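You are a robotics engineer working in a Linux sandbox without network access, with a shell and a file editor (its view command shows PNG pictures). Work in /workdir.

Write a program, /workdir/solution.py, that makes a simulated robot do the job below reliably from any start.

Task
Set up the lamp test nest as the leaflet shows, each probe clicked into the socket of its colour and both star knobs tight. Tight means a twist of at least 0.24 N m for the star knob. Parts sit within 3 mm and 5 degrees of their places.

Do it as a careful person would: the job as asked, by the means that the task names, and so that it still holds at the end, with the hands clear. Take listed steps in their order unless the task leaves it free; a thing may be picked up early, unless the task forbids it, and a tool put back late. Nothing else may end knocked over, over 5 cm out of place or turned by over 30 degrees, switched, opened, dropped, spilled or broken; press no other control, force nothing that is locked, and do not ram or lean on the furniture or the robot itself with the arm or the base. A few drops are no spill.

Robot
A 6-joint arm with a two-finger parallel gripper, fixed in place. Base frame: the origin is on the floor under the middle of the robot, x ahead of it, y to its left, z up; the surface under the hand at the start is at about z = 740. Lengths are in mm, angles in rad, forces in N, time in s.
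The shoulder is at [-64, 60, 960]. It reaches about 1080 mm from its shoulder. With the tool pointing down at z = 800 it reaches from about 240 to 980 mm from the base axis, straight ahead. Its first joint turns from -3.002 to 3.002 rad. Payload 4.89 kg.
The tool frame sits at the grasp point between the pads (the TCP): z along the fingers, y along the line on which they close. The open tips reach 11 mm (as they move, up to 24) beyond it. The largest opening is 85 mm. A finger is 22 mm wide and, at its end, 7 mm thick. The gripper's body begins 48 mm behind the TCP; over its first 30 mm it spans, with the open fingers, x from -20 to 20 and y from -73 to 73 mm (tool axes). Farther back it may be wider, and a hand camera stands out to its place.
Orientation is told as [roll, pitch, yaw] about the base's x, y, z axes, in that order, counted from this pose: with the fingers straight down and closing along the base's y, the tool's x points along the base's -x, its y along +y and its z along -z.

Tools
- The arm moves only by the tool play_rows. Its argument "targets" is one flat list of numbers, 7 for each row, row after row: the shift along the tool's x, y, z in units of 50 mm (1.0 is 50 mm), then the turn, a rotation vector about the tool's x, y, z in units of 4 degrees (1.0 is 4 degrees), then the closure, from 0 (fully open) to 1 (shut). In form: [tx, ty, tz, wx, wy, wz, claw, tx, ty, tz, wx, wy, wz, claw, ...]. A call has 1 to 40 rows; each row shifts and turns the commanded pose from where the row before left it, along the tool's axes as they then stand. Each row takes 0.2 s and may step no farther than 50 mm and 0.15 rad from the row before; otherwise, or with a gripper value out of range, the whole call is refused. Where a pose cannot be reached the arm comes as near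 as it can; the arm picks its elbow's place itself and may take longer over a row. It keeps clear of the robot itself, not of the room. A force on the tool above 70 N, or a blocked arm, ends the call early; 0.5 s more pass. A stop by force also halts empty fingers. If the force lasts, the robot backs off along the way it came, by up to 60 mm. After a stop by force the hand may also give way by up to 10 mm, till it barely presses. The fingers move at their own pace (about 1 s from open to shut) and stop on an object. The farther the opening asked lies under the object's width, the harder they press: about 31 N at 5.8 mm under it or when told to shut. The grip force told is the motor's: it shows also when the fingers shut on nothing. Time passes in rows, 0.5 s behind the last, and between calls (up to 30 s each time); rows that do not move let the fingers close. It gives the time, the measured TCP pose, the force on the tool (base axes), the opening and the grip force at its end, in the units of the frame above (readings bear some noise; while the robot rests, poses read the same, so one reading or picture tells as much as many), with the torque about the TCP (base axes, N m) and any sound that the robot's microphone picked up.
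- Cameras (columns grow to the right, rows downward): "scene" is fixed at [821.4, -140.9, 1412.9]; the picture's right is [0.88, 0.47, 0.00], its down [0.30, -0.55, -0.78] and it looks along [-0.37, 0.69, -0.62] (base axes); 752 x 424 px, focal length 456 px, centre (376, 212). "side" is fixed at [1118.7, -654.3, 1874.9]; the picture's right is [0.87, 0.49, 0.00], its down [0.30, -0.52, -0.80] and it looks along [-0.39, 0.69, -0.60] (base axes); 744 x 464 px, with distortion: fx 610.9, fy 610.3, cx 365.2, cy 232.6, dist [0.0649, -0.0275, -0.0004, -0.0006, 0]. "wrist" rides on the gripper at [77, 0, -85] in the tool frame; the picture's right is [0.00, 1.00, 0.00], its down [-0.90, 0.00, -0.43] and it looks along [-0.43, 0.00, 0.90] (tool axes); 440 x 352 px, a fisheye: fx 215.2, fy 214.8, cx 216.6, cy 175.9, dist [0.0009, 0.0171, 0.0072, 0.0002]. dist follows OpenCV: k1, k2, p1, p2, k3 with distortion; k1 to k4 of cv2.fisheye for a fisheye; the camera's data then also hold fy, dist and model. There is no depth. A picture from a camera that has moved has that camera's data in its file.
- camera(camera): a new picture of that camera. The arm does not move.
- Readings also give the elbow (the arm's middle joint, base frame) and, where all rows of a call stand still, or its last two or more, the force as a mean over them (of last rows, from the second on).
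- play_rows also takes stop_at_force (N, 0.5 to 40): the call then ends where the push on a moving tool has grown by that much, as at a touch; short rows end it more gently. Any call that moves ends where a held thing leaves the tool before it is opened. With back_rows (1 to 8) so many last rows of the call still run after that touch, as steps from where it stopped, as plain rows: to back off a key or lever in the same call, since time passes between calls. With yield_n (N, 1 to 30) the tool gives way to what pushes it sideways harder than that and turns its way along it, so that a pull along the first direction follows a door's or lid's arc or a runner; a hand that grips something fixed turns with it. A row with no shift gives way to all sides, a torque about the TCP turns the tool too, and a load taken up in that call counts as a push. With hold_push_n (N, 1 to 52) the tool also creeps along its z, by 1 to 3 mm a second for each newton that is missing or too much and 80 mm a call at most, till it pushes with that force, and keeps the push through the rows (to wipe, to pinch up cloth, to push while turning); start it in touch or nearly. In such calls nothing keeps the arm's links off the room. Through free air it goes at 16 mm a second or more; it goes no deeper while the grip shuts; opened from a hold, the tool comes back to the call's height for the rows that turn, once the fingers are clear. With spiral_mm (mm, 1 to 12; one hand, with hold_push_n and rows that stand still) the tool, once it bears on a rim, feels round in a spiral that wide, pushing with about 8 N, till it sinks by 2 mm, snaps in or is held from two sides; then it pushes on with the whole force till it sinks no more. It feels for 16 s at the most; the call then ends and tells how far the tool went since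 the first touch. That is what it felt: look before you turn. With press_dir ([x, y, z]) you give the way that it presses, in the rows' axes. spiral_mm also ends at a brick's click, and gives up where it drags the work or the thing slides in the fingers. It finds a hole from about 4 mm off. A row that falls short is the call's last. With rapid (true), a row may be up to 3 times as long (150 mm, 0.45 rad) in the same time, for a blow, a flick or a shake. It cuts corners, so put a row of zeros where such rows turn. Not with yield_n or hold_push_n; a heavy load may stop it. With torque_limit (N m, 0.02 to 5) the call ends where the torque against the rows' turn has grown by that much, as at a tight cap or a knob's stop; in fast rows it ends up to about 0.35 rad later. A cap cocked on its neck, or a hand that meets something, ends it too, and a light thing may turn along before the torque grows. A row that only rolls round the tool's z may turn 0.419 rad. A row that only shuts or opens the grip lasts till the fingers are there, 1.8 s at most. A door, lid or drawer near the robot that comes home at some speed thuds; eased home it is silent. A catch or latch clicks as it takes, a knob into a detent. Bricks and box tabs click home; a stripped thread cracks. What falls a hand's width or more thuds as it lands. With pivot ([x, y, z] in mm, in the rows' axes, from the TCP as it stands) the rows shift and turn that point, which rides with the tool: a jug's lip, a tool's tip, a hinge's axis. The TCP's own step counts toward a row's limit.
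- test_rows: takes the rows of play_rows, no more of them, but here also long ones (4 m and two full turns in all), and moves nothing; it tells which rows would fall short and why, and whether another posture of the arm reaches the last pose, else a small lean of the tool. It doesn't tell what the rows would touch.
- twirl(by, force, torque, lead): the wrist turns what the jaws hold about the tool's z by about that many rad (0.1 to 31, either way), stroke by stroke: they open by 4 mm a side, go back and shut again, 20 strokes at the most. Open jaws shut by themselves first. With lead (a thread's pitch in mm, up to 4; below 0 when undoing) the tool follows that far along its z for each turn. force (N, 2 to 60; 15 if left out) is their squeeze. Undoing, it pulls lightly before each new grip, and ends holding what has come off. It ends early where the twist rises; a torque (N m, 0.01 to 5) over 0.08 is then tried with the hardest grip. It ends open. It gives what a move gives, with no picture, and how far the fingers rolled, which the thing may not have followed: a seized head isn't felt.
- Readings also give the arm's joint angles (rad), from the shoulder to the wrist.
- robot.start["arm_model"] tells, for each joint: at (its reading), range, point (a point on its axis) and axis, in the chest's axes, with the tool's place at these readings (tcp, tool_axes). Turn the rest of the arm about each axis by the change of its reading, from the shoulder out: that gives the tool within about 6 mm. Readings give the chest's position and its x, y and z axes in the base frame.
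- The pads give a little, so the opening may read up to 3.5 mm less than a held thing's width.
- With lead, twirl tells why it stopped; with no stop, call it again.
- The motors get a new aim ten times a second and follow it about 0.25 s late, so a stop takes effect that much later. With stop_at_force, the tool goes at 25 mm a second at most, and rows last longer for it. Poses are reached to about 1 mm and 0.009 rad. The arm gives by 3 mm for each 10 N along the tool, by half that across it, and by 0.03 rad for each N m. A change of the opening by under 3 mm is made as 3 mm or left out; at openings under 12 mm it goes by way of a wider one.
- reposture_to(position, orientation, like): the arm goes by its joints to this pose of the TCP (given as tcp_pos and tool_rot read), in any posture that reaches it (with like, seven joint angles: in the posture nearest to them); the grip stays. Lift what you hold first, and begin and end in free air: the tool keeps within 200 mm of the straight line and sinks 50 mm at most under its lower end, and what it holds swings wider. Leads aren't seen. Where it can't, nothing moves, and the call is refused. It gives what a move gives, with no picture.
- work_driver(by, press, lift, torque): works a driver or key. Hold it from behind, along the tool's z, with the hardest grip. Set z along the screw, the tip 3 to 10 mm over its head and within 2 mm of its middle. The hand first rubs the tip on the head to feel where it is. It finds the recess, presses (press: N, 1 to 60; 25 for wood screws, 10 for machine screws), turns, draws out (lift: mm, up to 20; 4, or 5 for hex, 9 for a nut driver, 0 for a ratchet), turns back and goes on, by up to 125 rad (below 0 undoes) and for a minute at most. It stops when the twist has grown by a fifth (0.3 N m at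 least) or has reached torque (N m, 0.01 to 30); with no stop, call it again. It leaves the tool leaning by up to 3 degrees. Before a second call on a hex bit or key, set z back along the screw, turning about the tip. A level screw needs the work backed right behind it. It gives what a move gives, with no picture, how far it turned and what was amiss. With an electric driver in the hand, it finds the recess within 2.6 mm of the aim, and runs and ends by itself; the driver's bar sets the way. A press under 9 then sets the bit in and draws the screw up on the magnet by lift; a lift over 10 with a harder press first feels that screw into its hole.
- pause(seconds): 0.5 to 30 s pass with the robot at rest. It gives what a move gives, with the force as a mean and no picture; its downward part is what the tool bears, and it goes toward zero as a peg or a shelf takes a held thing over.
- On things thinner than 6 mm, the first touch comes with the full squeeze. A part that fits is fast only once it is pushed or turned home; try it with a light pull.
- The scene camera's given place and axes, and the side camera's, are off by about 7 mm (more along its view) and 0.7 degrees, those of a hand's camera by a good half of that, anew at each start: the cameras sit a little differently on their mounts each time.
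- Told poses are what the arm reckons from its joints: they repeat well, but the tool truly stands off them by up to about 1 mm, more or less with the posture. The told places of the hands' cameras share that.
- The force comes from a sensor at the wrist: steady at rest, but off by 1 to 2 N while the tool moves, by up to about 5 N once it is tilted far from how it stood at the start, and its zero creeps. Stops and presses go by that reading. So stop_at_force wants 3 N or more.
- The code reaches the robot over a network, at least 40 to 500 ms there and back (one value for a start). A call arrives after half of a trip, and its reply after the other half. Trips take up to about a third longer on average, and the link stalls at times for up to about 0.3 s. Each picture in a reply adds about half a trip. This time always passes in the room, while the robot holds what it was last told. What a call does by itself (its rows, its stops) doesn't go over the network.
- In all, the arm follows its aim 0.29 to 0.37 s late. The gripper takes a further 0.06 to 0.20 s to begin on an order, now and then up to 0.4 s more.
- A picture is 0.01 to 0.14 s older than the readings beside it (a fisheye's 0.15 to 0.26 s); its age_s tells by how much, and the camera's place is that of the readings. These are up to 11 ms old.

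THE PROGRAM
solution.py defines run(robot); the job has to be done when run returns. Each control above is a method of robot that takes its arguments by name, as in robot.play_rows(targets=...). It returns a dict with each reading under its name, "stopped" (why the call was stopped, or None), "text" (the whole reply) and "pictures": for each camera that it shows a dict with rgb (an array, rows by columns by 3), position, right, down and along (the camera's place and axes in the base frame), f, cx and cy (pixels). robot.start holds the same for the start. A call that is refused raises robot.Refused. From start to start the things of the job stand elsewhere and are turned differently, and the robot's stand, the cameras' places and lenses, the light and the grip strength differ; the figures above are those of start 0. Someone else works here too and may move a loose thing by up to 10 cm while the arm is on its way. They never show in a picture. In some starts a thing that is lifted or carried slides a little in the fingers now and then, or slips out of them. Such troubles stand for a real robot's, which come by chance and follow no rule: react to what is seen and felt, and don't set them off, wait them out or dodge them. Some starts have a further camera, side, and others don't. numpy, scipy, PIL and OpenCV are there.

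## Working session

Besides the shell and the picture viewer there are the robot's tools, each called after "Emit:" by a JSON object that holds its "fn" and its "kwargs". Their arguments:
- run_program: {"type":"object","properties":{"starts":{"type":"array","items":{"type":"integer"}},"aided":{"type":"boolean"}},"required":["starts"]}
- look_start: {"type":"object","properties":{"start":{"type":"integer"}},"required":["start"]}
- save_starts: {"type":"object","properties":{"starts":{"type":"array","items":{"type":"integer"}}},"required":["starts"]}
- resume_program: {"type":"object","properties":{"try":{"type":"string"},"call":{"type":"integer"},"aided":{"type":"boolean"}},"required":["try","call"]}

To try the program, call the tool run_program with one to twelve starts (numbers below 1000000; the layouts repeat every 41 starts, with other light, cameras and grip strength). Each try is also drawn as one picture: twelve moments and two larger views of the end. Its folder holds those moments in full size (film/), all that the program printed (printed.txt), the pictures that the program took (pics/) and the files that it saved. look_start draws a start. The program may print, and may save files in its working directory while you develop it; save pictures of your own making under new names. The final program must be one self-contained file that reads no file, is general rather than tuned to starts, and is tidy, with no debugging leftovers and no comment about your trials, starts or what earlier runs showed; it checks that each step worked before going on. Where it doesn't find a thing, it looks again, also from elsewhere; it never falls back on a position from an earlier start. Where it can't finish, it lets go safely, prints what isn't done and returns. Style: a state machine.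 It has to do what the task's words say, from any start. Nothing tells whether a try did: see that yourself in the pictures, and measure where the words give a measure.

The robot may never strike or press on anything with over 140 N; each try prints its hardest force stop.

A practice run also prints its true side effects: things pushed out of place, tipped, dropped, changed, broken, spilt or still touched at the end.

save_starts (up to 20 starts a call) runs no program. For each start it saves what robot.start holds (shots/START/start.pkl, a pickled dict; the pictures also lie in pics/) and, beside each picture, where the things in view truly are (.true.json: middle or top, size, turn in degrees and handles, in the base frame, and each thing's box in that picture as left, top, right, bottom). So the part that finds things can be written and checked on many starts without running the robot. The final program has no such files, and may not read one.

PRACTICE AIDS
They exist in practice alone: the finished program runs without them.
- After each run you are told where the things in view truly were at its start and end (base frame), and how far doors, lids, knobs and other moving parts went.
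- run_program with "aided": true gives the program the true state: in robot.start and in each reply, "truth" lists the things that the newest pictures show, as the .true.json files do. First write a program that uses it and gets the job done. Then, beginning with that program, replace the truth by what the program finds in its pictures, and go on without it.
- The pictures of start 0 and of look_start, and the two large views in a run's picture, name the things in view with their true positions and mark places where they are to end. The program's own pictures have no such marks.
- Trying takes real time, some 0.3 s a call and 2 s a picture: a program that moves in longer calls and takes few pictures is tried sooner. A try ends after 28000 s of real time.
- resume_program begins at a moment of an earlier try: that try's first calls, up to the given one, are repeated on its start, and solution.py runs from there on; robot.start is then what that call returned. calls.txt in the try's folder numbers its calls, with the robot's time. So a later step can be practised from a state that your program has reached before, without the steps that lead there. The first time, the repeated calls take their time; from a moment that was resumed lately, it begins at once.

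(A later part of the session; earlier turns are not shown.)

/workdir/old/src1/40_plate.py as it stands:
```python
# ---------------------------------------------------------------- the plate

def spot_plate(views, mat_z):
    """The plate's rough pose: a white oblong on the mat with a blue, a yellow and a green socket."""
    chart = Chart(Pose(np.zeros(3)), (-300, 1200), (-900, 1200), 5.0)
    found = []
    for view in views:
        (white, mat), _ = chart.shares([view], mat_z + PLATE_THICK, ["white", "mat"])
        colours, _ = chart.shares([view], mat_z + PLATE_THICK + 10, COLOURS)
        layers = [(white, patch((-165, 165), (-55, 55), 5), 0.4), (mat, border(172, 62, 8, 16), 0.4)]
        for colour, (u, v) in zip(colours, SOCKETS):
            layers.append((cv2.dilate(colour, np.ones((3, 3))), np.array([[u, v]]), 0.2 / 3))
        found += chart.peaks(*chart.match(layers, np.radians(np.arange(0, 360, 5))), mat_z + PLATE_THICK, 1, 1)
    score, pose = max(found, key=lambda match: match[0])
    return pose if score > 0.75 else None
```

```bash
cd /workdir; cat src/30_view.py src/35_fit.py src/40_plate.py src/45_bench.py
```

```text
# ---------------------------------------------------------------- pictures

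def hue(low, high, saturation):
    return lambda h, s, v: ((h - low) % 360 < high - low) & (s > saturation) & (s * v > 7)


PAINTS = {
    "mat": hue(158, 196, 0.2),
    "blue": hue(203, 250, 0.27),
    "green": hue(95, 156, 0.24),
    "yellow": hue(37, 85, 0.33),
    "gold": hue(25, 115, 0.15),
    "orange": hue(15, 38, 0.45),
    "red": hue(-20, 13, 0.4),
    "white": lambda h, s, v: (s < 0.2) & (v > 70),
    "grey": lambda h, s, v: (s < 0.2) & (v > 30) & (v < 130),
    "hole": lambda h, s, v: v < 0.8 * cv2.blur(v, (19, 19)),
    "black": lambda h, s, v: ((s < 0.22) & (v < 115)) | (v < 32),
}
LOOKALIKES = {"grey": ["black"], "black": ["grey"], "yellow": ["gold"], "gold": ["yellow"]}
MAT_COLOUR = np.array([58.0, 100.0, 98.0], np.float32)


def alike(paints, paint):
    """Which of the paints could be taken for that one."""
    return np.isin(paints, LOOKALIKES.get(paint, []) + [paint])


def balanced(rgb):
    """Takes out exposure and colour cast, by the bench's green mat."""
    red, green, blue = rgb[::3, ::3].reshape(-1, 3).T
    mat = (green > 1.3 * red) & (green > 30) & (np.abs(blue - 0.96 * green) < 0.2 * green)
    if mat.sum() < 300:
        return rgb
    return rgb * (MAT_COLOUR / np.median([red[mat], green[mat], blue[mat]], axis=1)).astype(np.float32)


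def sample(image, pixels, method=cv2.INTER_LINEAR):
    """An image's values at a grid of pixels."""
    return cv2.remap(image, np.asarray(pixels, np.float32), None, method)


class View:
    """A picture with its camera's model; one from the wrist also knows where the fingers are."""

    def __init__(self, picture, tool=None, opening=None, mount=None):
        axes = np.array([picture["right"], picture["down"], picture["along"]]).T
        self.pose = tool @ mount if mount else Pose(picture["position"], Rotation.from_matrix(axes).as_matrix())
        self.focal = np.array([picture["f"], picture.get("fy", picture["f"])])
        self.centre = np.array([picture["cx"], picture["cy"]])
        self.fisheye = picture.get("model") == "fisheye"
        self.dist = np.array(picture.get("dist", [0.0] * 5), float)
        self.tool, self.hand = tool, [Thing(fingers(round(opening)), tool)] if tool else []
        self.rgb = cv2.GaussianBlur(balanced(np.asarray(picture["rgb"], np.float32)), (0, 0), 0.7)
        self.hsv = cv2.split(cv2.cvtColor(self.rgb, cv2.COLOR_RGB2HSV))
        self.masks = {}
        rows, columns = np.indices(self.rgb.shape[:2])
        field = (rows > 1) & (columns > 1) & (rows < rows.max() - 1) & (columns < columns.max() - 1)
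        if self.fisheye:
            field &= np.hypot(columns - self.centre[0], rows - self.centre[1]) < 1.02 * self.focal[0]
            field &= rows < self.centre[1] + 0.58 * self.focal[1]
        self.field = field.astype(np.float32)

    def shows(self, paint):
        """Ones at the pixels of that paint."""
        if paint not in self.masks:
            self.masks[paint] = PAINTS[paint](*self.hsv) * self.field
        return self.masks[paint]

    def project(self, points, pose=None):
        q = (pose or self.pose).local(np.reshape(points, (-1, 3)))
        off = np.hypot(q[:, 0], q[:, 1]) + 1e-9
        angle, k = np.arctan2(off, q[:, 2]), self.dist
        if self.fisheye:
            a = np.minimum(angle, 1.5) ** 2
            radius = angle * (1 + a * (k[0] + a * (k[1] + a * (k[2] + a * k[3]))))
        else:
            radius = np.tan(np.minimum(angle, 1.3))
            a = np.minimum(radius, 1.0) ** 2
            radius = radius * (1 + a * (k[0] + a * k[1]))
        return q[:, :2] * (radius / off)[:, None] * self.focal + self.centre

    def rays(self, pixels):
        pixels = np.array(pixels, float).reshape(-1, 1, 2)
        K = np.array([[self.focal[0], 0, self.centre[0]], [0, self.focal[1], self.centre[1]], [0, 0, 1]])
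        flat = (cv2.fisheye if self.fisheye else cv2).undistortPoints(pixels, K, self.dist).reshape(-1, 2)
        rays = np.c_[flat, np.ones(len(flat))] @ self.pose.R.T
        return rays / np.linalg.norm(rays, axis=1)[:, None]

    def on_level(self, pixels, z):
        rays = self.rays(pixels)
        return self.pose.p + rays * (z - self.pose.p[2]) / np.minimum(rays[:, 2:], -1e-6)

    def scale(self, point):
        """Pixels to the millimetre at a point."""
        return self.focal[0] / np.linalg.norm(point - self.pose.p)

    def rim(self, corners):
        """Which corners, in order and back to the first, bound a convex solid as the camera sees it."""
        rays = corners - self.pose.p
        q = rays @ spin(swing(Z, unit((rays / np.linalg.norm(rays, axis=1)[:, None]).mean(0))))
        flat = q[:, :2] / np.maximum(q[:, 2:], 1e-3)
        order = cv2.convexHull(flat.astype(np.float32), returnPoints=False).ravel()
        return np.r_[order, order[0]]

    def silhouette(self, things, grow, paints=None):
        """The pixels that the things cover, or their solids of some paints."""
        mask = np.zeros(self.field.shape, np.uint8)
        t = np.arange(6)[:, None] / 6
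        for thing in things:
            for solid in thing.solids:
                if paints is None or solid.paint in paints:
                    corners = thing.pose(solid.corners)
                    ring = corners[self.rim(corners)][:, None]
                    outline = self.project(ring[:-1] * (1 - t) + ring[1:] * t)
                    cv2.fillPoly(mask, [np.round(outline * 16).astype(np.int32)], 1, shift=4)
        return cv2.dilate(mask, np.ones((2 * grow + 1,) * 2, np.uint8)) > 0


class Chart:
    """A top-down map of a level, put together from pictures."""

    def __init__(self, frame, u, v, cell):
        self.frame, self.cell, self.corner = frame, cell, np.array([u[0], v[0]], float)
        grid = np.stack(np.meshgrid(np.arange(*u, cell), np.arange(*v, cell)), -1)
        self.shape = grid.shape[:2]
        self.points = frame(np.c_[grid.reshape(-1, 2), np.zeros(grid.size // 2)])

    def cells(self, points):
        """The rows and columns that points lie over."""
        cells = np.round((self.frame.local(points)[:, :2] - self.corner) / self.cell).astype(int)
        return tuple(cells[:, ::-1].clip(0, np.array(self.shape) - 1).T)

    def shares(self, views, z, paints, hidden=()):
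        """For each paint the share of the views that show it at each cell, and the weight of those views."""
        points = np.c_[self.points[:, :2], np.full(len(self.points), z)]
        total, sums = np.zeros(self.shape), np.zeros((len(paints),) + self.shape)
        for view in views:
            pixels = view.project(points).reshape(self.shape + (2,))
            reach = np.linalg.norm(points - view.pose.p, axis=1).reshape(self.shape)
            weight = sample(view.field * ~view.silhouette([*view.hand, *hidden], 4), pixels)
            weight *= (view.focal[0] / reach * (view.pose.p[2] - z) / reach) ** 3
            total += weight
            sums += [weight * sample(view.shows(paint), pixels) for paint in paints]
        return sums / (total + 1e-6), total

    def match(self, layers, z):
        """Slides and turns a pattern, given as layers of (map, points, weight); gives the best score and its pose."""
        half, found = int(max(np.linalg.norm(points, axis=1).max() for _, points, _ in layers) / self.cell) + 2, []
        for yaw in np.radians(np.arange(0, 360, 5)):
            score = 0
            for layer, points, weight in layers:
                kernel = np.zeros((2 * half + 1,) * 2, np.float32)
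                cells = np.round(points @ spin(Z * yaw)[:2, :2].T / self.cell).astype(int) + half
                np.add.at(kernel, (cells[:, 1], cells[:, 0]), weight / len(points))
                score = score + cv2.filter2D(layer.astype(np.float32), -1, kernel, borderType=cv2.BORDER_CONSTANT)
            found.append((score.max(), Pose([*self.points[score.argmax(), :2], z], self.frame.R @ spin(Z * yaw))))
        return max(found, key=first)


def patch(u, v, step=2.0):
    """Points that fill a rectangle."""
    return np.stack(np.meshgrid(np.arange(u[0], u[1] + 0.1, step), np.arange(v[0], v[1] + 0.1, step)), -1).reshape(-1, 2)


def border(half_u, half_v, gap, width):
    """Points in a band round a rectangle."""
    points = patch((-half_u - gap - width, half_u + gap + width), (-half_v - gap - width, half_v + gap + width))
    return points[(np.abs(points) > [half_u + gap, half_v + gap]).any(1)]
# ---------------------------------------------------------------- fitting outlines

class Trace:
    """The points of a thing's outline that a view should show, and the edges found within reach pixels of them."""

    def __init__(self, view, thing, others, reach):
        self.view = view
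        points, pixels, normals, pieces = self.outline(thing)
        paints = np.array([solid.paint for solid in thing.solids])[pieces]
        inner, outer = pixels - 0.8 * normals, pixels + 2 * normals
        due = (sample(view.field, np.stack([inner, outer])) > 0.9).all(0)
        n = len(due)
        sight = cast(view.pose.p, view.rays(np.vstack([inner, outer]).clip(0, view.field.shape[::-1])), [thing, *others, *view.hand])
        due &= (sight.owner[:n] == 0) & (sight.piece[:n] == pieces)
        found, offsets = np.zeros(n, bool), np.zeros(n)
        for paint in set(paints):
            due &= (paints != paint) | ~alike(sight.paint[n:], paint)
            these = due & (paints == paint)
            if these.any():
                found[these], offsets[these] = self.edges(pixels[these], normals[these], paint, reach)
        self.whole, self.due = n, due.sum()
        self.points, self.normals, self.offsets = points[found], normals[found], offsets[found]
        self.pixels = pixels[found] + self.offsets[:, None] * self.normals

    def outline(self, thing):
        """Points on the painted solids' rims, with their pixels, outward normals and solids."""
        points, pieces = [], []
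        for piece, solid in enumerate(thing.solids):
            if solid.paint:
                ring = solid.corners[self.view.rim(thing.pose(solid.corners))]
                way = np.r_[0, np.cumsum(np.linalg.norm(np.diff(ring, axis=0), axis=1))]
                count = int(np.clip(way[-1] * self.view.scale(thing.pose.p) / 2, 8, 240))
                at = (np.arange(count) + 0.5) / count * way[-1] + np.array([[0.0], [-0.3], [0.3]])
                points.append(np.stack([np.interp(at, way, axis) for axis in ring.T], -1))
                pieces += [piece] * count
        points = np.hstack(points)
        pixels, before, after = self.view.project(thing.pose(points)).reshape(3, -1, 2)
        normals = (after - before)[:, ::-1] * [1, -1]
        return points[0], pixels, normals / (np.linalg.norm(normals, axis=1)[:, None] + 1e-9), np.array(pieces)

    def edges(self, pixels, normals, paint, reach):
        """Along each normal, the strongest step that has the paint on its inner side only."""
        steps = np.arange(-round(2 * reach) - 6, round(2 * reach) + 7) / 2
        grid = pixels[:, None] + steps[:, None] * normals[:, None]
        slope = np.linalg.norm(np.gradient(sample(self.view.rgb, grid, cv2.INTER_CUBIC), axis=1), axis=2)
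        painted, field = sample(self.view.shows(paint), grid), sample(self.view.field, grid)
        k = np.arange(6, len(steps) - 6)
        inside = np.maximum(painted[:, k - 2], painted[:, k - 4])
        outside = np.minimum(painted[:, k + 4], painted[:, k + 6])
        peak = (slope[:, k] >= slope[:, k - 1]) & (slope[:, k] > slope[:, k + 1]) & (field[:, k + 6] > 0.9)
        merit = peak * (inside > 0.5) * (outside < 0.5) * slope[:, k] * np.exp(-(steps[k] / reach) ** 2)
        row, best = np.arange(len(grid)), k[merit.argmax(1)]
        before, top, after = (slope[row, best + d] for d in (-1, 0, 1))
        return merit.max(1) > 0.7, steps[best] + 0.25 * (before - after) / (before - 2 * top + after - 1e-6)

    def misses(self, pose, camera=None):
        return ((self.view.project(pose(self.points), camera) - self.pixels) * self.normals).sum(1)


def adjust(misses, x, spread, tolerance):
    """Robust least squares on misses(x), in pixels; each unknown is expected within its spread of zero."""
    for _ in range(3):
        r = misses(x)
        J = np.array([misses(x + step) - r for step in np.diag(spread * 1e-3)]) * 1e3
        weighted = J / (1 + (r / tolerance) ** 2)
        x = x - spread * np.linalg.solve(weighted @ J.T + np.eye(len(x)), weighted @ r + x / spread)
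    return x


def fit(thing, views, others, spread, reach, axes=UPRIGHT):
    """The thing moved onto its edges, which lie within reach mm; spread tells how free it is along and about axes."""
    def moved(x):
        return thing.pose.nudged(np.r_[axes @ x[:3], axes @ x[3:]])

    x = np.zeros(6)
    for share in (1.0, 0.6, 0.35, 0.2, 0.1):
        ranges = [float(np.clip(share * reach * view.scale(thing.pose.p), 2, 25)) for view in views]
        traces = [Trace(view, Thing(thing.kind, moved(x)), others, span_px) for view, span_px in zip(views, ranges)]
        x = adjust(lambda x: np.concatenate([trace.misses(moved(x)) for trace in traces]), x,
                   np.array(spread, float), 0.3 * max(ranges))
    return Thing(thing.kind, moved(x))


def agreement(thing, views, others):
    """The share of the thing's visible outline that the views bear out, and the share that is visible."""
    traces = [Trace(view, thing, others, 2) for view in views]
    due = sum(trace.due for trace in traces)
    borne = sum(np.exp(-(trace.offsets / 1.5) ** 2).sum() for trace in traces)
    return borne / max(due, 1), due / sum(trace.whole for trace in traces)
# ---------------------------------------------------------------- finding the plate and the leaflet

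def spot_plate(views, level):
    """The plate's rough pose: a white oblong on the mat with a row of coloured sockets."""
    chart = Chart(Pose(np.zeros(3)), (-500, 1200), (-1100, 1200), 5.0)
    for view in views:
        (white, mat), _ = chart.shares([view], level + PLATE_THICK, ["white", "mat"])
        colours, _ = chart.shares([view], level + PLATE_THICK + 10, COLOURS)
        layers = [(white, patch((-165, 165), (-55, 55), 5), 0.4), (mat, border(172, 62, 8, 16), 0.4),
                  (cv2.dilate(colours.max(0), np.ones((3, 3))), np.array(SOCKETS), 0.2)]
        score, pose = chart.match(layers, level + PLATE_THICK)
        if score > 0.78:
            return pose
    return None


def spot_leaflet(views, plate, level):
    """The leaflet, by the long white foot of its face."""
    chart = Chart(plate.pose, (-750, 750), (-550, 550), 5.0)
    (white, mat), _ = chart.shares(views, level, ["white", "mat"], [plate])
    ends = np.vstack([patch((-245, -220), (-10, 15), 5), patch((220, 245), (-10, 15), 5)])
    score, pose = chart.match([(white, patch((-200, 200), (6, 21), 5), 0.45), (mat, patch((-205, 205), (-21, -6), 5), 0.35),
                               (mat, ends, 0.2)], level)
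    return fit(Thing(LEAFLET, pose), views, [plate], (20, 20, 1, 0.003, 0.003, 0.1), 25) if score > 0.7 else None


def socket_colours(views, plate):
    """Which colour each socket has."""
    tops = plate([[u + du, v + dv, 15] for u, v in SOCKETS for du, dv in ((5, 0), (-5, 0), (0, 5), (0, -5))])
    votes = [sum(sample(view.shows(colour), view.project(tops).reshape(3, 4, 2)).sum(1) for view in views) for colour in COLOURS]
    return [COLOURS[i] for i in linear_sum_assignment(np.transpose(votes), maximize=True)[1]]


def calibrate(views, plate, mount):
    """Finds the plate and the wrist camera's mount together; the arm may stand a little off in each view."""
    spread = np.r_[30, 30, 5, 0.002, 0.002, 0.1, 3, 3, 3, 0.01, 0.01, 0.01, np.tile(ARM_ERROR, len(views))]

    def cameras(x):
        return [(view.tool @ mount.nudged(x[6:12])).nudged(error) for view, error in zip(views, x[12:].reshape(-1, 6))]

    def misses(x):
        return np.concatenate([trace.misses(plate.pose.nudged(x[:6]), camera) for trace, camera in zip(traces, cameras(x))])

    x = np.zeros(len(spread))
    for reach in (25, 14, 8, 4, 2, 2):
        for view, camera in zip(views, cameras(x)):
            view.pose = camera
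        traces = [Trace(view, Thing(plate.kind, plate.pose.nudged(x[:6])), [], reach) for view in views]
        x = adjust(misses, x, spread, 0.3 * reach)
    return Thing(plate.kind, plate.pose.nudged(x[:6])), mount.nudged(x[6:12])
# ---------------------------------------------------------------- finding the loose things

RESTING = (8, 8, 0.4, 0.008, 0.008, 0.4)
LEANING = (8, 8, 6, 0.35, 0.35, 0.4)
SURE = 0.5


class Window:
    """A coarse grid of rays round a place in a view, and what it shows that other things don't account for."""

    def __init__(self, view, place, radius, cells, kind, others):
        self.view, self.kind = view, kind
        self.centre, self.step = view.project(place)[0], radius * view.scale(place) / cells
        steps = np.arange(-cells, cells + 1) * self.step
        pixels = np.stack(np.meshgrid(steps, steps), -1) + self.centre
        self.rays = view.rays(pixels.clip(0, view.field.shape[::-1])).reshape(len(steps), len(steps), 3)
        self.sight = cast(view.pose.p, self.rays.reshape(-1, 3), [*view.hand, *others])
        blocked = (self.sight.depth < np.linalg.norm(place - view.pose.p) - kind.radius).reshape(len(steps), -1)
        self.open = sample(view.field, pixels) * ~blocked
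        self.evidence = {paint: (2 * sample(view.shows(paint), pixels) - 1) * self.open
                         * ~alike(self.sight.paint, paint).reshape(blocked.shape) for paint in kind.paints}

    def drawn(self, pose, margin=0):
        """The paints that the thing would show at a pose."""
        rays = self.rays[margin:len(self.rays) - margin, margin:len(self.rays) - margin]
        return cast(self.view.pose.p, rays.reshape(-1, 3), [Thing(self.kind, pose)]).paint.reshape(rays.shape[:2])

    def support(self, pose):
        """How much of the thing's paint is seen at a pose, less how much is missing, in square millimetres."""
        paints = self.drawn(pose)
        area = (self.step / self.view.scale(pose.p)) ** 2
        return area * sum(evidence[paints == paint].sum() for paint, evidence in self.evidence.items())

    def slide(self, pose, margin):
        """The best level shift of a pose that begins in the window's middle, as (score, pose)."""
        paints, score = self.drawn(pose, margin), 0
        for paint, evidence in self.evidence.items():
            inside = (paints == paint).astype(np.float32)
            ring = cv2.dilate(inside, np.ones((3, 3))) - inside
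            score = score + cv2.matchTemplate(evidence, inside, cv2.TM_CCORR) \
                - cv2.matchTemplate(evidence.clip(0), ring, cv2.TM_CCORR)
        shift = np.array(np.unravel_index(score.argmax(), score.shape))[::-1] - margin
        return score.max(), Pose(self.view.on_level(self.centre + shift * self.step, pose.p[2])[0], pose.R)


class Bench:
    """What is known of the things on the bench."""

    def __init__(self):
        self.level = BENCH_HEIGHT
        self.plate = self.leaflet = None
        self.loose, self.seated = [], []
        self.chart = self.room = self.mat = None

    def things(self, *but):
        return [thing for thing in [self.plate, self.leaflet, *self.loose, *self.seated] if thing and thing not in but]

    def map_room(self, views):
        """Charts where the mat lies, and how far each place is from anything unknown."""
        self.chart = Chart(self.plate.pose, (-800, 800), (-600, 600), 5.0)
        (mat,), weight = self.chart.shares(views, self.level, ["mat"], self.things())
        unknown = cv2.morphologyEx(((mat < 0.2) & (weight > 1e-3)).astype(np.uint8), cv2.MORPH_OPEN, np.ones((8, 8)))
        self.room = cv2.distanceTransform(1 - unknown, cv2.DIST_L2, 5) * self.chart.cell
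        self.mat = (mat > 0.8) & (weight > 1e-2)

    def propped(self, thing, others):
        """Whether the thing bears on another one, and sinks into nothing."""
        skin = thing.pose(thing.kind.skin)
        return -3.5 < min(other.distance(skin, 5) for other in others) < 3 and skin[:, 2].min() > self.level - 3.5

    def best_views(self, views, place, others):
        """The views that show a place best, the best first."""
        def merit(view):
            ring = place + np.array([heading(a) for a in range(6)]) * 10
            pixels = view.project(ring)
            shown = sample(view.field, pixels[None])[0] > 0.9
            if shown.any():
                depth = cast(view.pose.p, view.rays(pixels[shown]), [*view.hand, *others]).depth
                shown[shown] = depth > np.linalg.norm(place - view.pose.p) - 25
            return shown.mean() ** 2 * view.scale(place) * -unit(place - view.pose.p)[2]

        ranked = sorted(((merit(view), view) for view in views), key=first, reverse=True)
        return [view for worth, view in ranked[:4] if worth > max(0.1, 0.3 * ranked[0][0])]

    def guesses(self, kind, place, view, others):
        """For each way of resting, the likeliest poses near a place, as (number of the rest, pose)."""
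        window, found = Window(view, place, 2 * kind.radius, 28, kind, others), []
        for number, rest in enumerate(kind.rests):
            middle = view.on_level(window.centre, self.level + rest.p[2])[0]
            yaws = [0] if kind.turned and abs(rest.R[2, 2]) > 0.99 else np.radians(np.arange(0, 360, 15))
            tried = [window.slide(Pose(middle, spin(Z * yaw) @ rest.R), 12) for yaw in yaws]
            peaks = [tried[i] for i in range(len(tried)) if tried[i][0] >= max(tried[i - 1][0], tried[i + 1 - len(tried)][0])]
            found += [(score, number, pose) for score, pose in sorted(peaks, key=first, reverse=True)[:2]]
        best = max(found, key=first)[0]
        return [(number, pose) for score, number, pose in found if score > 0.45 * best > 0 or (number == 0 and score > 0)]

    def recognise(self, kind, place, views, others):
        """The best account of a thing near a place, as (agreement, thing); None if no view shows the place."""
        views = self.best_views(views, place, others)
        if not views:
            return None
        windows = [Window(view, place, 2.2 * kind.radius, 26, kind, others) for view in views]

        def support(thing):
            return sum(window.support(thing.pose) for window in windows)

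        fits = []
        for number, pose in self.guesses(kind, place, views[0], others):
            toward, rarity = views[0].pose.p - pose.p, 0.08 * (number > 0)
            levels = [Thing(kind, pose.shifted(toward / toward[2] * lift)) for lift in (0, 10, PLATE_THICK, 28)]
            guess = max(levels[:1] + [thing for thing in levels[1:] if self.propped(thing, others)], key=support)
            fits.append((rarity, fit(guess, views, others, RESTING, 5)))
            if kind not in RACKS and len(views) > 1 and min(other.distance(guess.pose.p[None], 99) for other in others) < kind.radius + 5:
                leaning = fit(guess, views, others, LEANING, 6)
                if self.propped(leaning, others):
                    fits.append((rarity + 0.04, leaning))
        rated, areas = [], [support(thing) for _, thing in fits]
        for (rarity, thing), area in zip(fits, areas):
            share, visible = agreement(thing, views, others)
            most = max(rival for rival, (_, other) in zip(areas, fits) if other.solids is thing.solids)
            rated.append((share * min(1.0, visible / 0.12) - rarity - 0.5 * (1 - area / max(most, 1)), thing))
        DEBUG("rated", kind.name, [(round(r, 2), round(float(t.pose.R[2, 2]), 2)) for r, t in rated])
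        return max(rated, key=first, default=(0.0, None))

    def spots(self, kind, views, centre, radius):
        """Places where a view shows a patch of the kind's paint that no known thing accounts for."""
        paint, found = kind.lying[0].paint, []
        size = np.ptp(kind.solids[0].corners, axis=0).max()
        for view in views:
            known = view.silhouette(self.things(), 2, [paint, "grey"]) | view.silhouette([*view.hand, self.leaflet], 3)
            mask = (view.shows(paint) * ~known).astype(np.uint8)
            if paint == "black":
                mask = cv2.morphologyEx(mask, cv2.MORPH_OPEN, np.ones((7, 7)))
            _, _, boxes, middles = cv2.connectedComponentsWithStats(mask)
            for (left, top, width, height, area), middle in zip(boxes[1:], middles[1:]):
                if area < 10:
                    continue
                place = view.on_level(middle, self.level + min(size, 30) * 0.6)[0]
                around = view.shows("mat")[max(top - 12, 0):top + height + 12, max(left - 12, 0):left + width + 12]
                on_bench = around.mean() > 0.15 or self.plate.distance(place[None], 20) < 20
                steep = -unit(place - view.pose.p)[2]
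                plausible = 0.1 * size ** 2 < area / view.scale(place) ** 2 < 4 * size ** 2 + 12000 * (paint == "black")
                if plausible and on_bench and steep > 0.55 and span(place, centre) < radius:
                    found.append((view.scale(place) * steep, place))
        places = []
        for _, place in sorted(found, key=first, reverse=True):
            if all(span(place, other) > 0.9 * kind.radius for other in places):
                places.append(place)
        return places

    def update(self, views, centre, radius):
        """Measures anew the loose things within a radius of the centre, forgets those gone and adds those come."""
        for kind in LOOSE_KINDS:
            fresh = []
            for thing in [thing for thing in self.loose if thing.kind is kind and span(thing.pose.p, centre) < radius]:
                result = self.recognise(kind, thing.pose.p, views, self.things(thing))
                if result and result[0] > SURE - 0.15:
                    thing.pose = result[1].pose
                    fresh.append(thing)
                elif result:
                    self.loose.remove(thing)
            while len(fresh) + sum(thing.kind is kind for thing in self.seated) < kind.count:
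                results = [self.recognise(kind, place, views, self.things()) for place in self.spots(kind, views, centre, radius)]
                share, thing = max(filter(None, results), key=first, default=(0.0, None))
                if share < SURE:
                    break
                stale = [other for other in self.loose if other.kind is kind and other not in fresh]
                if sum(other.kind is kind for other in self.things()) >= kind.count:
                    self.loose.remove(min(stale, key=lambda other: span(other.pose.p, thing.pose.p)))
                self.loose.append(thing)
                fresh.append(thing)
                DEBUG("found", kind.name, share)
```

```bash
cd /workdir; cat src/50_plan.py lib.py
```

```text
# ---------------------------------------------------------------- planning

CRUISE = 130.0
ABOVE_ALL = 310.0
ROOMY = 4.0
GAZE = np.array([-0.26, 0.0, 0.966])

# pose: the tool's; part: the part's; opening: the fingers' on the way to or from the part.
Grasp = collections.namedtuple("Grasp", "cost pose part opening grip")


@functools.lru_cache(maxsize=None)
def hand_skin(opening):
    """Points on the fingers' ends, and on the rest of the hand."""
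    solids = fingers(opening).solids
    return (np.vstack([solid.skin(3.5) for solid in solids[:4]]),
            np.vstack([solid.skin(8) for solid in solids[4:]] + wrist_skin()))


@functools.lru_cache(maxsize=None)
def wrist_skin():
    return [solid.skin(13) for solid in WRIST]


def lean_of(R):
    """How far the fingers point from straight down, in degrees."""
    return math.degrees(math.acos(np.clip(-R[2, 2], -1, 1)))


def lowest_pad(pose, *openings):
    return min(pose(solid.corners)[:, 2].min() for opening in openings for solid in fingers(round(opening)).solids[:2])


def approaches(thing, grip):
    """Tool axes that could take the thing by that grip, each with its cost."""
    axis = thing.pose.R[:, 2]
    if not thing.kind.turned or grip.across[2]:
        lines = [(0, thing.pose.R @ grip.across)]
    elif abs(axis[2]) > 0.9:
        lines = [(0, unit(np.cross(axis, heading(yaw)))) for yaw in np.radians(np.arange(0, 180, 15))]
    else:
        lines = [(abs(roll) / 10, spin(axis * math.radians(roll)) @ unit(np.cross(axis, Z))) for roll in (0, -7, 7, -15, 15)]
    for cost, closing in lines:
        if abs(closing[2]) < 0.6:
            for lean in (0, -12, 12, -24, 24, -35, 35, -45, 45, -55, 55):
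                along = spin(closing * math.radians(lean)) @ unit(closing * closing[2] - Z)
                for y in (closing, -closing):
                    yield cost + abs(lean) / 50, np.array([np.cross(y, along), y, along]).T


def facing(thing, R):
    """The thing's pose; a turned part's is rolled about its axis till its y lies along the tool's y or x."""
    if not thing.kind.turned:
        return thing.pose
    axis = thing.pose.R[:, 2]
    side = R[:, 1] if abs(R[:, 1] @ axis) < 0.7 else R[:, 0]
    x = unit(np.cross(side, axis))
    return Pose(thing.pose.p, np.array([x, np.cross(axis, x), axis]).T)


class Planner:
    """Chooses grasps, places and ways that the arm reaches and that touch nothing else."""

    def __init__(self, kin, bench):
        self.kin, self.bench = kin, bench

    def clearance(self, pose, opening, things, load=None):
        """The room round the hand and its load, told up to ROOMY; all but the fingers' ends count as stouter."""
        bench, least = self.bench, ROOMY
        tips, rest = (pose(points) for points in hand_skin(round(opening)))
        if tips[:, 2].min() < bench.level + 0.2:
            return -ROOMY
        for points, stout in [(tips, 0), (rest, 4)] + ([(pose(load), 2)] if load is not None else []):
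            low, high = points.min(0), points.max(0)
            for thing in things:
                extra = stout + 5 * (thing is bench.leaflet)
                if np.linalg.norm(thing.pose.p - thing.pose.p.clip(low, high)) < thing.kind.radius + least + extra:
                    least = thing.distance(points, least + extra) - extra
            if bench.room is not None and low[2] < bench.level + 90:
                least = min(least, bench.room[bench.chart.cells(points[points[:, 2] < bench.level + 90])].min() - 5)
        return min(least, rest[:, 2].min() - bench.level - 3)

    def posture(self, pose, q=None):
        """Joint angles for the pose, if the arm's links are then clear of the bench and the leaflet."""
        q = self.kin.solve(pose, q)
        if q is None:
            return None
        links, leaflet = self.kin.links(q), self.bench.leaflet
        clear = links[:, 2].min() > self.bench.level + 120 and (not leaflet or leaflet.distance(links, 71) > 70)
        return q if clear else None

    def overhead(self, pose):
        height = self.bench.level + (CRUISE if self.bench.leaflet else ABOVE_ALL)
        return pose.at_height(max(pose.p[2], height))

    def reaches(self, pose):
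        q = self.posture(pose)
        return q is not None and self.posture(self.overhead(pose), q) is not None

    def route(self, start, q, goal, opening, load=None):
        """Stations from start to goal: straight up, across by a free way, straight down."""
        up, over = self.overhead(start), self.overhead(goal)
        hub = self.bench.plate.pose([0, -170, 0]) if self.bench.plate else self.kin.tool.p

        def toward_hub(pose, share):
            return pose.shifted((hub - pose.p) * [share, share, 0])

        def high(pose):
            return toward_hub(pose, 0.5).at_height(self.bench.level + ABOVE_ALL + 40)

        for vias in ([], [toward_hub(up, 0.5)], [toward_hub(over, 0.5)], [toward_hub(up, 0.5), toward_hub(over, 0.5)],
                     [toward_hub(up, 1), toward_hub(over, 1)], [high(up), high(over)]):
            if self.passes([up, *vias, over], q, opening, load):
                return [up, *vias, over, goal]
        raise Setback("no free way was found")

    def passes(self, stations, q, opening, load):
        for a, b in zip(stations, stations[1:]):
            for pose in self.kin.between(a, b, 30, 0.2):
                q = self.posture(pose, q)
                if q is None or self.clearance(pose, opening, self.bench.things(), load) < 0:
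                    return False
        return True

    def gaze(self, mount, target, distance, yaw, lean):
        R = hand(yaw, math.radians(lean))
        return Pose(target - R @ (mount.p + GAZE * distance), R)

    def sees_from(self, pose, mount, target):
        """Whether the hand can stand there and has a free line of sight to the target."""
        eye, things = pose(mount.p), self.bench.things()
        depth = cast(eye, unit(target - eye)[None], things).depth[0]
        return depth > np.linalg.norm(target - eye) - 70 and self.reaches(pose) and self.clearance(pose, 85, things) >= ROOMY

    def vantage(self, mount, target, distance, yaw, sideways=(0,)):
        """Poses side by side that look steeply down on the target, turned as little as may be from the yaw."""
        options = [(abs(turn) / 90 + abs(lean + 10) / 12, turn, lean)
                   for turn in range(-150, 181, 30) for lean in (-10, -25, 5, 20, 35)]
        for _, turn, lean in sorted(options):
            middle = self.gaze(mount, target, distance, yaw + math.radians(turn), lean)
            poses = [middle.shifted(middle.R[:, 1] * side) for side in sideways]
            if all(self.sees_from(pose, mount, target) for pose in poses):
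                return poses
        return []

    def grasps(self, thing):
        """Every grasp that would hold the thing, whatever stands round it, the best first."""
        found = []
        floor = max(self.bench.level, thing.pose(thing.kind.corners)[:, 2].min() - 0.5)
        lying = thing.kind.turned and abs(thing.pose.R[2, 2]) <= 0.9
        for grip in GRIPS[thing.kind]:
            tip = tip_reach(grip.width)
            for cost, R in approaches(thing, grip):
                part = facing(thing, R)
                centre, contacts = part(grip.centre), part(grip.contacts)
                for shift in (range(-12, 13, 3) if lying and not grip.across[2] else (0,)):
                    deep = Pose(centre + part.R[:, 2] * shift - R[:, 2] * (tip - grip.bite), R)
                    lift = max(0, floor + 1.2 - lowest_pad(deep, grip.width, grip.width + 9))
                    for more in (0, 2.5):
                        pose = deep.shifted(Z * (lift + more))
                        x, _, z = pose.local(contacts).T
                        held = (np.abs(x) < 10) & (z < tip - 2) & (z > tip - 37)
                        if held.sum() >= 6:
                            off_centre = np.linalg.norm(contacts[held].mean(0) - centre)
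                            weak = 6 / held.sum() + off_centre / 10 + more / 5 + abs(shift) / 30
                            found.append(Grasp(grip.cost + cost + weak, pose, part, None, grip))
        return sorted(found, key=first)

    def with_room(self, grasp, kind, others, least):
        """The grasp with the opening that leaves most room, dearer if that is little; None if it can't be made."""
        room = self.clearance(grasp.pose, grasp.grip.width, others)
        if room < least or not self.reaches(grasp.pose):
            return None
        options = []
        for gap in (7, 4.5, 2.5):
            opening, things = grasp.grip.width + 2 * gap, [*others, Thing(kind, grasp.part)]
            options.append((min(room, *(self.clearance(grasp.pose.shifted(Z * up), opening, things) for up in (0, 14))), gap))
            if options[-1][0] >= room:
                break
        room, gap = max(options)
        cost = grasp.cost + 3 * (1 - room / ROOMY) ** 2
        return grasp._replace(cost=cost, opening=grasp.grip.width + 2 * gap) if room >= least else None

    def best_put(self, grasp, kind, places, most_lean, others):
        """The best of some (cost, place) for the part that the grasp holds."""
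        tool, best = grasp.part.inv() @ grasp.pose, None
        puts = []
        for cost, place in places:
            lift = self.bench.level + 0.8 - lowest_pad(place @ tool, grasp.grip.width, grasp.grip.width + 9)
            place = place.shifted(Z * max(lift, 0))
            pose = place @ tool
            if lean_of(pose.R) < most_lean and abs(pose.R[2, 1]) < 0.3 and lift < 4:
                roll = abs(self.kin.split(pose)[1] - self.kin.ahead(pose))
                puts.append(Grasp(cost + (lean_of(pose.R) / 40) ** 2 + (roll / 4) ** 2, pose, place, None, grasp.grip))
        for put in sorted(puts, key=first):
            if best and put.cost > best.cost - 0.2:
                break
            put = self.with_room(put, kind, others, 0.3)
            if put and (not best or put.cost < best.cost):
                best = put
        return best

    def best_pair(self, thing, put_for, fits, least):
        """The cheapest grasp of the thing that fits and that put_for finds a put for, as (grasp, put)."""
        others, best, lowest, tries = self.bench.things(thing), None, math.inf, 0
        for grasp in filter(fits, self.grasps(thing)):
            if grasp.cost > lowest - 0.2 or tries > 12:
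                break
            grasp = self.with_room(grasp, thing.kind, others, least)
            if grasp and grasp.cost < lowest:
                tries += 1
                put = put_for(grasp)
                if put and grasp.cost + put.cost / 2 < lowest:
                    best, lowest = (grasp, put), grasp.cost + put.cost / 2
        return best

    def to_seat(self, thing, seat, least):
        """A grasp and a put that take the thing straight to its seat."""
        home, others = self.bench.plate.pose @ seat.pose, self.bench.things(thing)
        rolls = np.radians(np.arange(0, 360, 15)) if thing.kind.turned else [0]
        places = [(0, home @ Pose(np.zeros(3), spin(Z * roll))) for roll in rolls]

        def fits(grasp):
            return lean_of(grasp.part.R.T @ grasp.pose.R) < seat.lean and not grasp.grip.across[2]

        return self.best_pair(thing, lambda grasp: self.best_put(grasp, thing.kind, places, seat.lean + 1, others), fits, least)

    def free_spots(self, but):
        """Places on the mat that are well within reach and far from everything, the best first."""
        bench = self.bench
        spots = bench.plate.pose([[u, v, -PLATE_THICK] for u in range(-360, 361, 40) for v in range(-380, 200, 40)])
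        cells, rated = bench.chart.cells(spots), []
        for spot, room, mat in zip(spots, bench.room[cells], bench.mat[cells]):
            room = min(room, *(thing.distance(spot[None] + 8 * Z, 110) for thing in bench.things(but)))
            if mat and room > 55:
                cost = (110 - room) / 20 + abs(span(spot, self.kin.foot) - 560) / 100 + span(spot, bench.plate.pose.p) / 500
                rated.append((cost, spot))
        return [spot for _, spot in sorted(rated, key=first)]

    def put_aside(self, grasp, kind, rest, spots, others):
        """A put that lays the grasp's part on a free spot, so turned that it is easy to take up again."""
        places = []
        for order, spot in enumerate(spots):
            for yaw in np.radians(np.arange(0, 360, 30)):
                for roll in ((0, math.pi) if kind.turned else (0,)):
                    R = spin(Z * yaw) @ rest.R @ spin(Z * roll)
                    outward = heading(bearing(spot - self.kin.foot) - 0.6)
                    awkward = np.linalg.norm(R[:2, 2]) * (1 - R[:, 2] @ outward)
                    places.append((0.3 * order + awkward, Pose(spot + rest.p, R)))
        return self.best_put(grasp, kind, places, 57, others)

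    def aside(self, thing, least):
        """A grasp and a put that take the thing to a free spot, as near to upright as one move allows."""
        kind, others, spots = thing.kind, self.bench.things(thing), self.free_spots(thing)[:3]
        for rest in resting_order(kind):
            def fits(grasp):
                tools = [rest.R @ spin(Z * roll) @ grasp.part.R.T @ grasp.pose.R for roll in (0, math.pi * kind.turned)]
                return any(lean_of(R) < 56 and abs(R[2, 1]) < 0.3 for R in tools)

            pair = self.best_pair(thing, lambda grasp: self.put_aside(grasp, kind, rest, spots, others), fits, least)
            if pair:
                return pair
        return None


def resting_order(kind):
    """The rests in which a part may be laid aside, the best first: a probe or a post is laid, as it would topple."""
    if kind in (JAW, KNOB):
        return kind.rests[:2]
    return [kind.rests[1], kind.rests[0]] if kind is POST else kind.rests[:1]
import glob,pickle
for _f in sorted(glob.glob('/workdir/src/*.py')): exec(compile(open(_f).read(),_f,'exec'))
STD={'stopped','text','time','tcp_pos','tool_rot','force','moment','opening','grasp_force','joint angles','elbow','chest position','chest axes',"joints allow a turn about the tool's z of",'mean force','pictures','truth'}
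def rep(a,n,full=False):
    r=a.reply
    print(n,r['time'],r['tcp_pos'],r['tool_rot'],'F',r['force'],'M',r['moment'],'o',r['opening'],r['grasp_force'],(r['stopped'] or '')[:150],{k:str(v)[:200] for k,v in r.items() if k not in STD and not k.startswith('stopped')})
def snap(a,name,cam='wrist'):
    r=a.robot.camera(camera=cam)
    pickle.dump(dict(pic=r['pictures'][cam],reply={k:v for k,v in a.reply.items() if k!='pictures'},truth=r.get('truth')),open(name+'.pkl','wb'))
def draw(im,view,shapes,pose,col=(0,255,255),sc=1,off=(0,0)):
    for s in shapes:
        q=(view.polygon(pose(s.corners))-off+.5)*sc-.5
        cv2.polylines(im,[np.round(q*16).astype(np.int32)],True,col,1,cv2.LINE_AA,4)
def big(view,sc=2,box=None,g=.75):
    im=np.uint8(255*np.clip(view.rgb[:,:,::-1]/255,0,1)**g)
    if box is not None:
        im=cv2.copyMakeBorder(im,300,300,300,300,0)[box[1]+300:box[3]+300,box[0]+300:box[2]+300]
    return cv2.resize(im,None,fx=sc,fy=sc,interpolation=cv2.INTER_CUBIC)
def toolpose(r): return Pose(r['tcp_pos'],Rotation.from_euler('xyz',r['tool_rot']).as_matrix()@FINGERS_DOWN)
def sheet(ims,cols,f='/workdir/v/a.png'):
    h=max(i.shape[0] for i in ims);w=max(i.shape[1] for i in ims)
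    ims=[np.pad(i,((0,h-i.shape[0]+2),(0,w-i.shape[1]+2),(0,0))) for i in ims]
    while len(ims)%cols: ims.append(ims[0]*0)
    cv2.imwrite(f,np.vstack([np.hstack(ims[i:i+cols]) for i in range(0,len(ims),cols)]))
def load(f,mount=None):
    d=pickle.load(open(f,'rb'))
    if 'reply' in d: v=View(d['pic'],toolpose(d['reply']),d['reply']['opening'],mount)
    else: v=View(d['pic'],toolpose(dict(tcp_pos=d['tcp'],tool_rot=d['rot'])),85,mount)
    v.truth=d.get('truth'); return v
def draw(im,view,thing,col=(0,255,255),sc=1,off=(0,0),all=False):
    t=np.arange(6)[:,None]/6
    for s in thing.solids:
        if not s.paint and not all: continue
        c=thing.pose(s.corners); ring=c[view.rim(c)][:,None]
        q=(view.project(ring[:-1]*(1-t)+ring[1:]*t)-off+.5)*sc-.5
        cv2.polylines(im,[np.round(q*16).astype(np.int32)],True,col,1,cv2.LINE_AA,4)
def crop(view,thing,others=(),half=None,size=300,lines=True):
    c=view.project(thing.pose.p)[0]; half=half or int(thing.kind.radius*view.scale(thing.pose.p)*1.3+4)
    c=np.clip(c,-100,540); half=min(half,190)
    b=[int(c[0])-half,int(c[1])-half,int(c[0])+half,int(c[1])+half]; sc=size/(2*half)
    im=big(view,sc,b)
    if lines:
        draw(im,view,thing,(0,255,255),sc,b[:2],True)
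        for p in (Trace(view,thing,others,2).pixels-b[:2]+.5)*sc-.5: cv2.circle(im,tuple(np.round(p).astype(int)),1,(255,0,255),-1)
    return im
def DEBUG(*a): pass
np.set_printoptions(suppress=True,precision=2,linewidth=170)
M0=Pose([77,0,-85],Rotation.from_matrix(np.array([[0,1,0],[-.9,0,-.43],[-.43,0,.9]]).T).as_matrix())
TN={'blue probe':'blue test probe','yellow probe':'yellow test probe','green probe':'green test probe'}
def compare(things,truth):
    out=[]
    for t in things:
        c=[x for x in truth if x['name']==TN.get(t.kind.name,t.kind.name)]
        if not c: out.append(t.kind.name+' ?'); continue
        x=min(c,key=lambda x:span(x['centre'],t.pose.p)); p=t.pose.p
        if t.kind in RACKS: p=t.pose([0,0,12.5])
        if t.kind is LEAFLET: p=t.pose([0,96.5,132.5])
        tilt=math.degrees(math.acos(np.clip(t.pose.R[2,2],-1,1)))
        out.append('%s d=%s tilt %.0f/%d'%(t.kind.name,(p-x['centre']).round(1),tilt,x['tilt'])+(' yaw %.1f'%((math.degrees(bearing(t.pose.R[:,0]))-x['yaw']+180)%360-180) if not t.kind.turned else ''))
    return out
```

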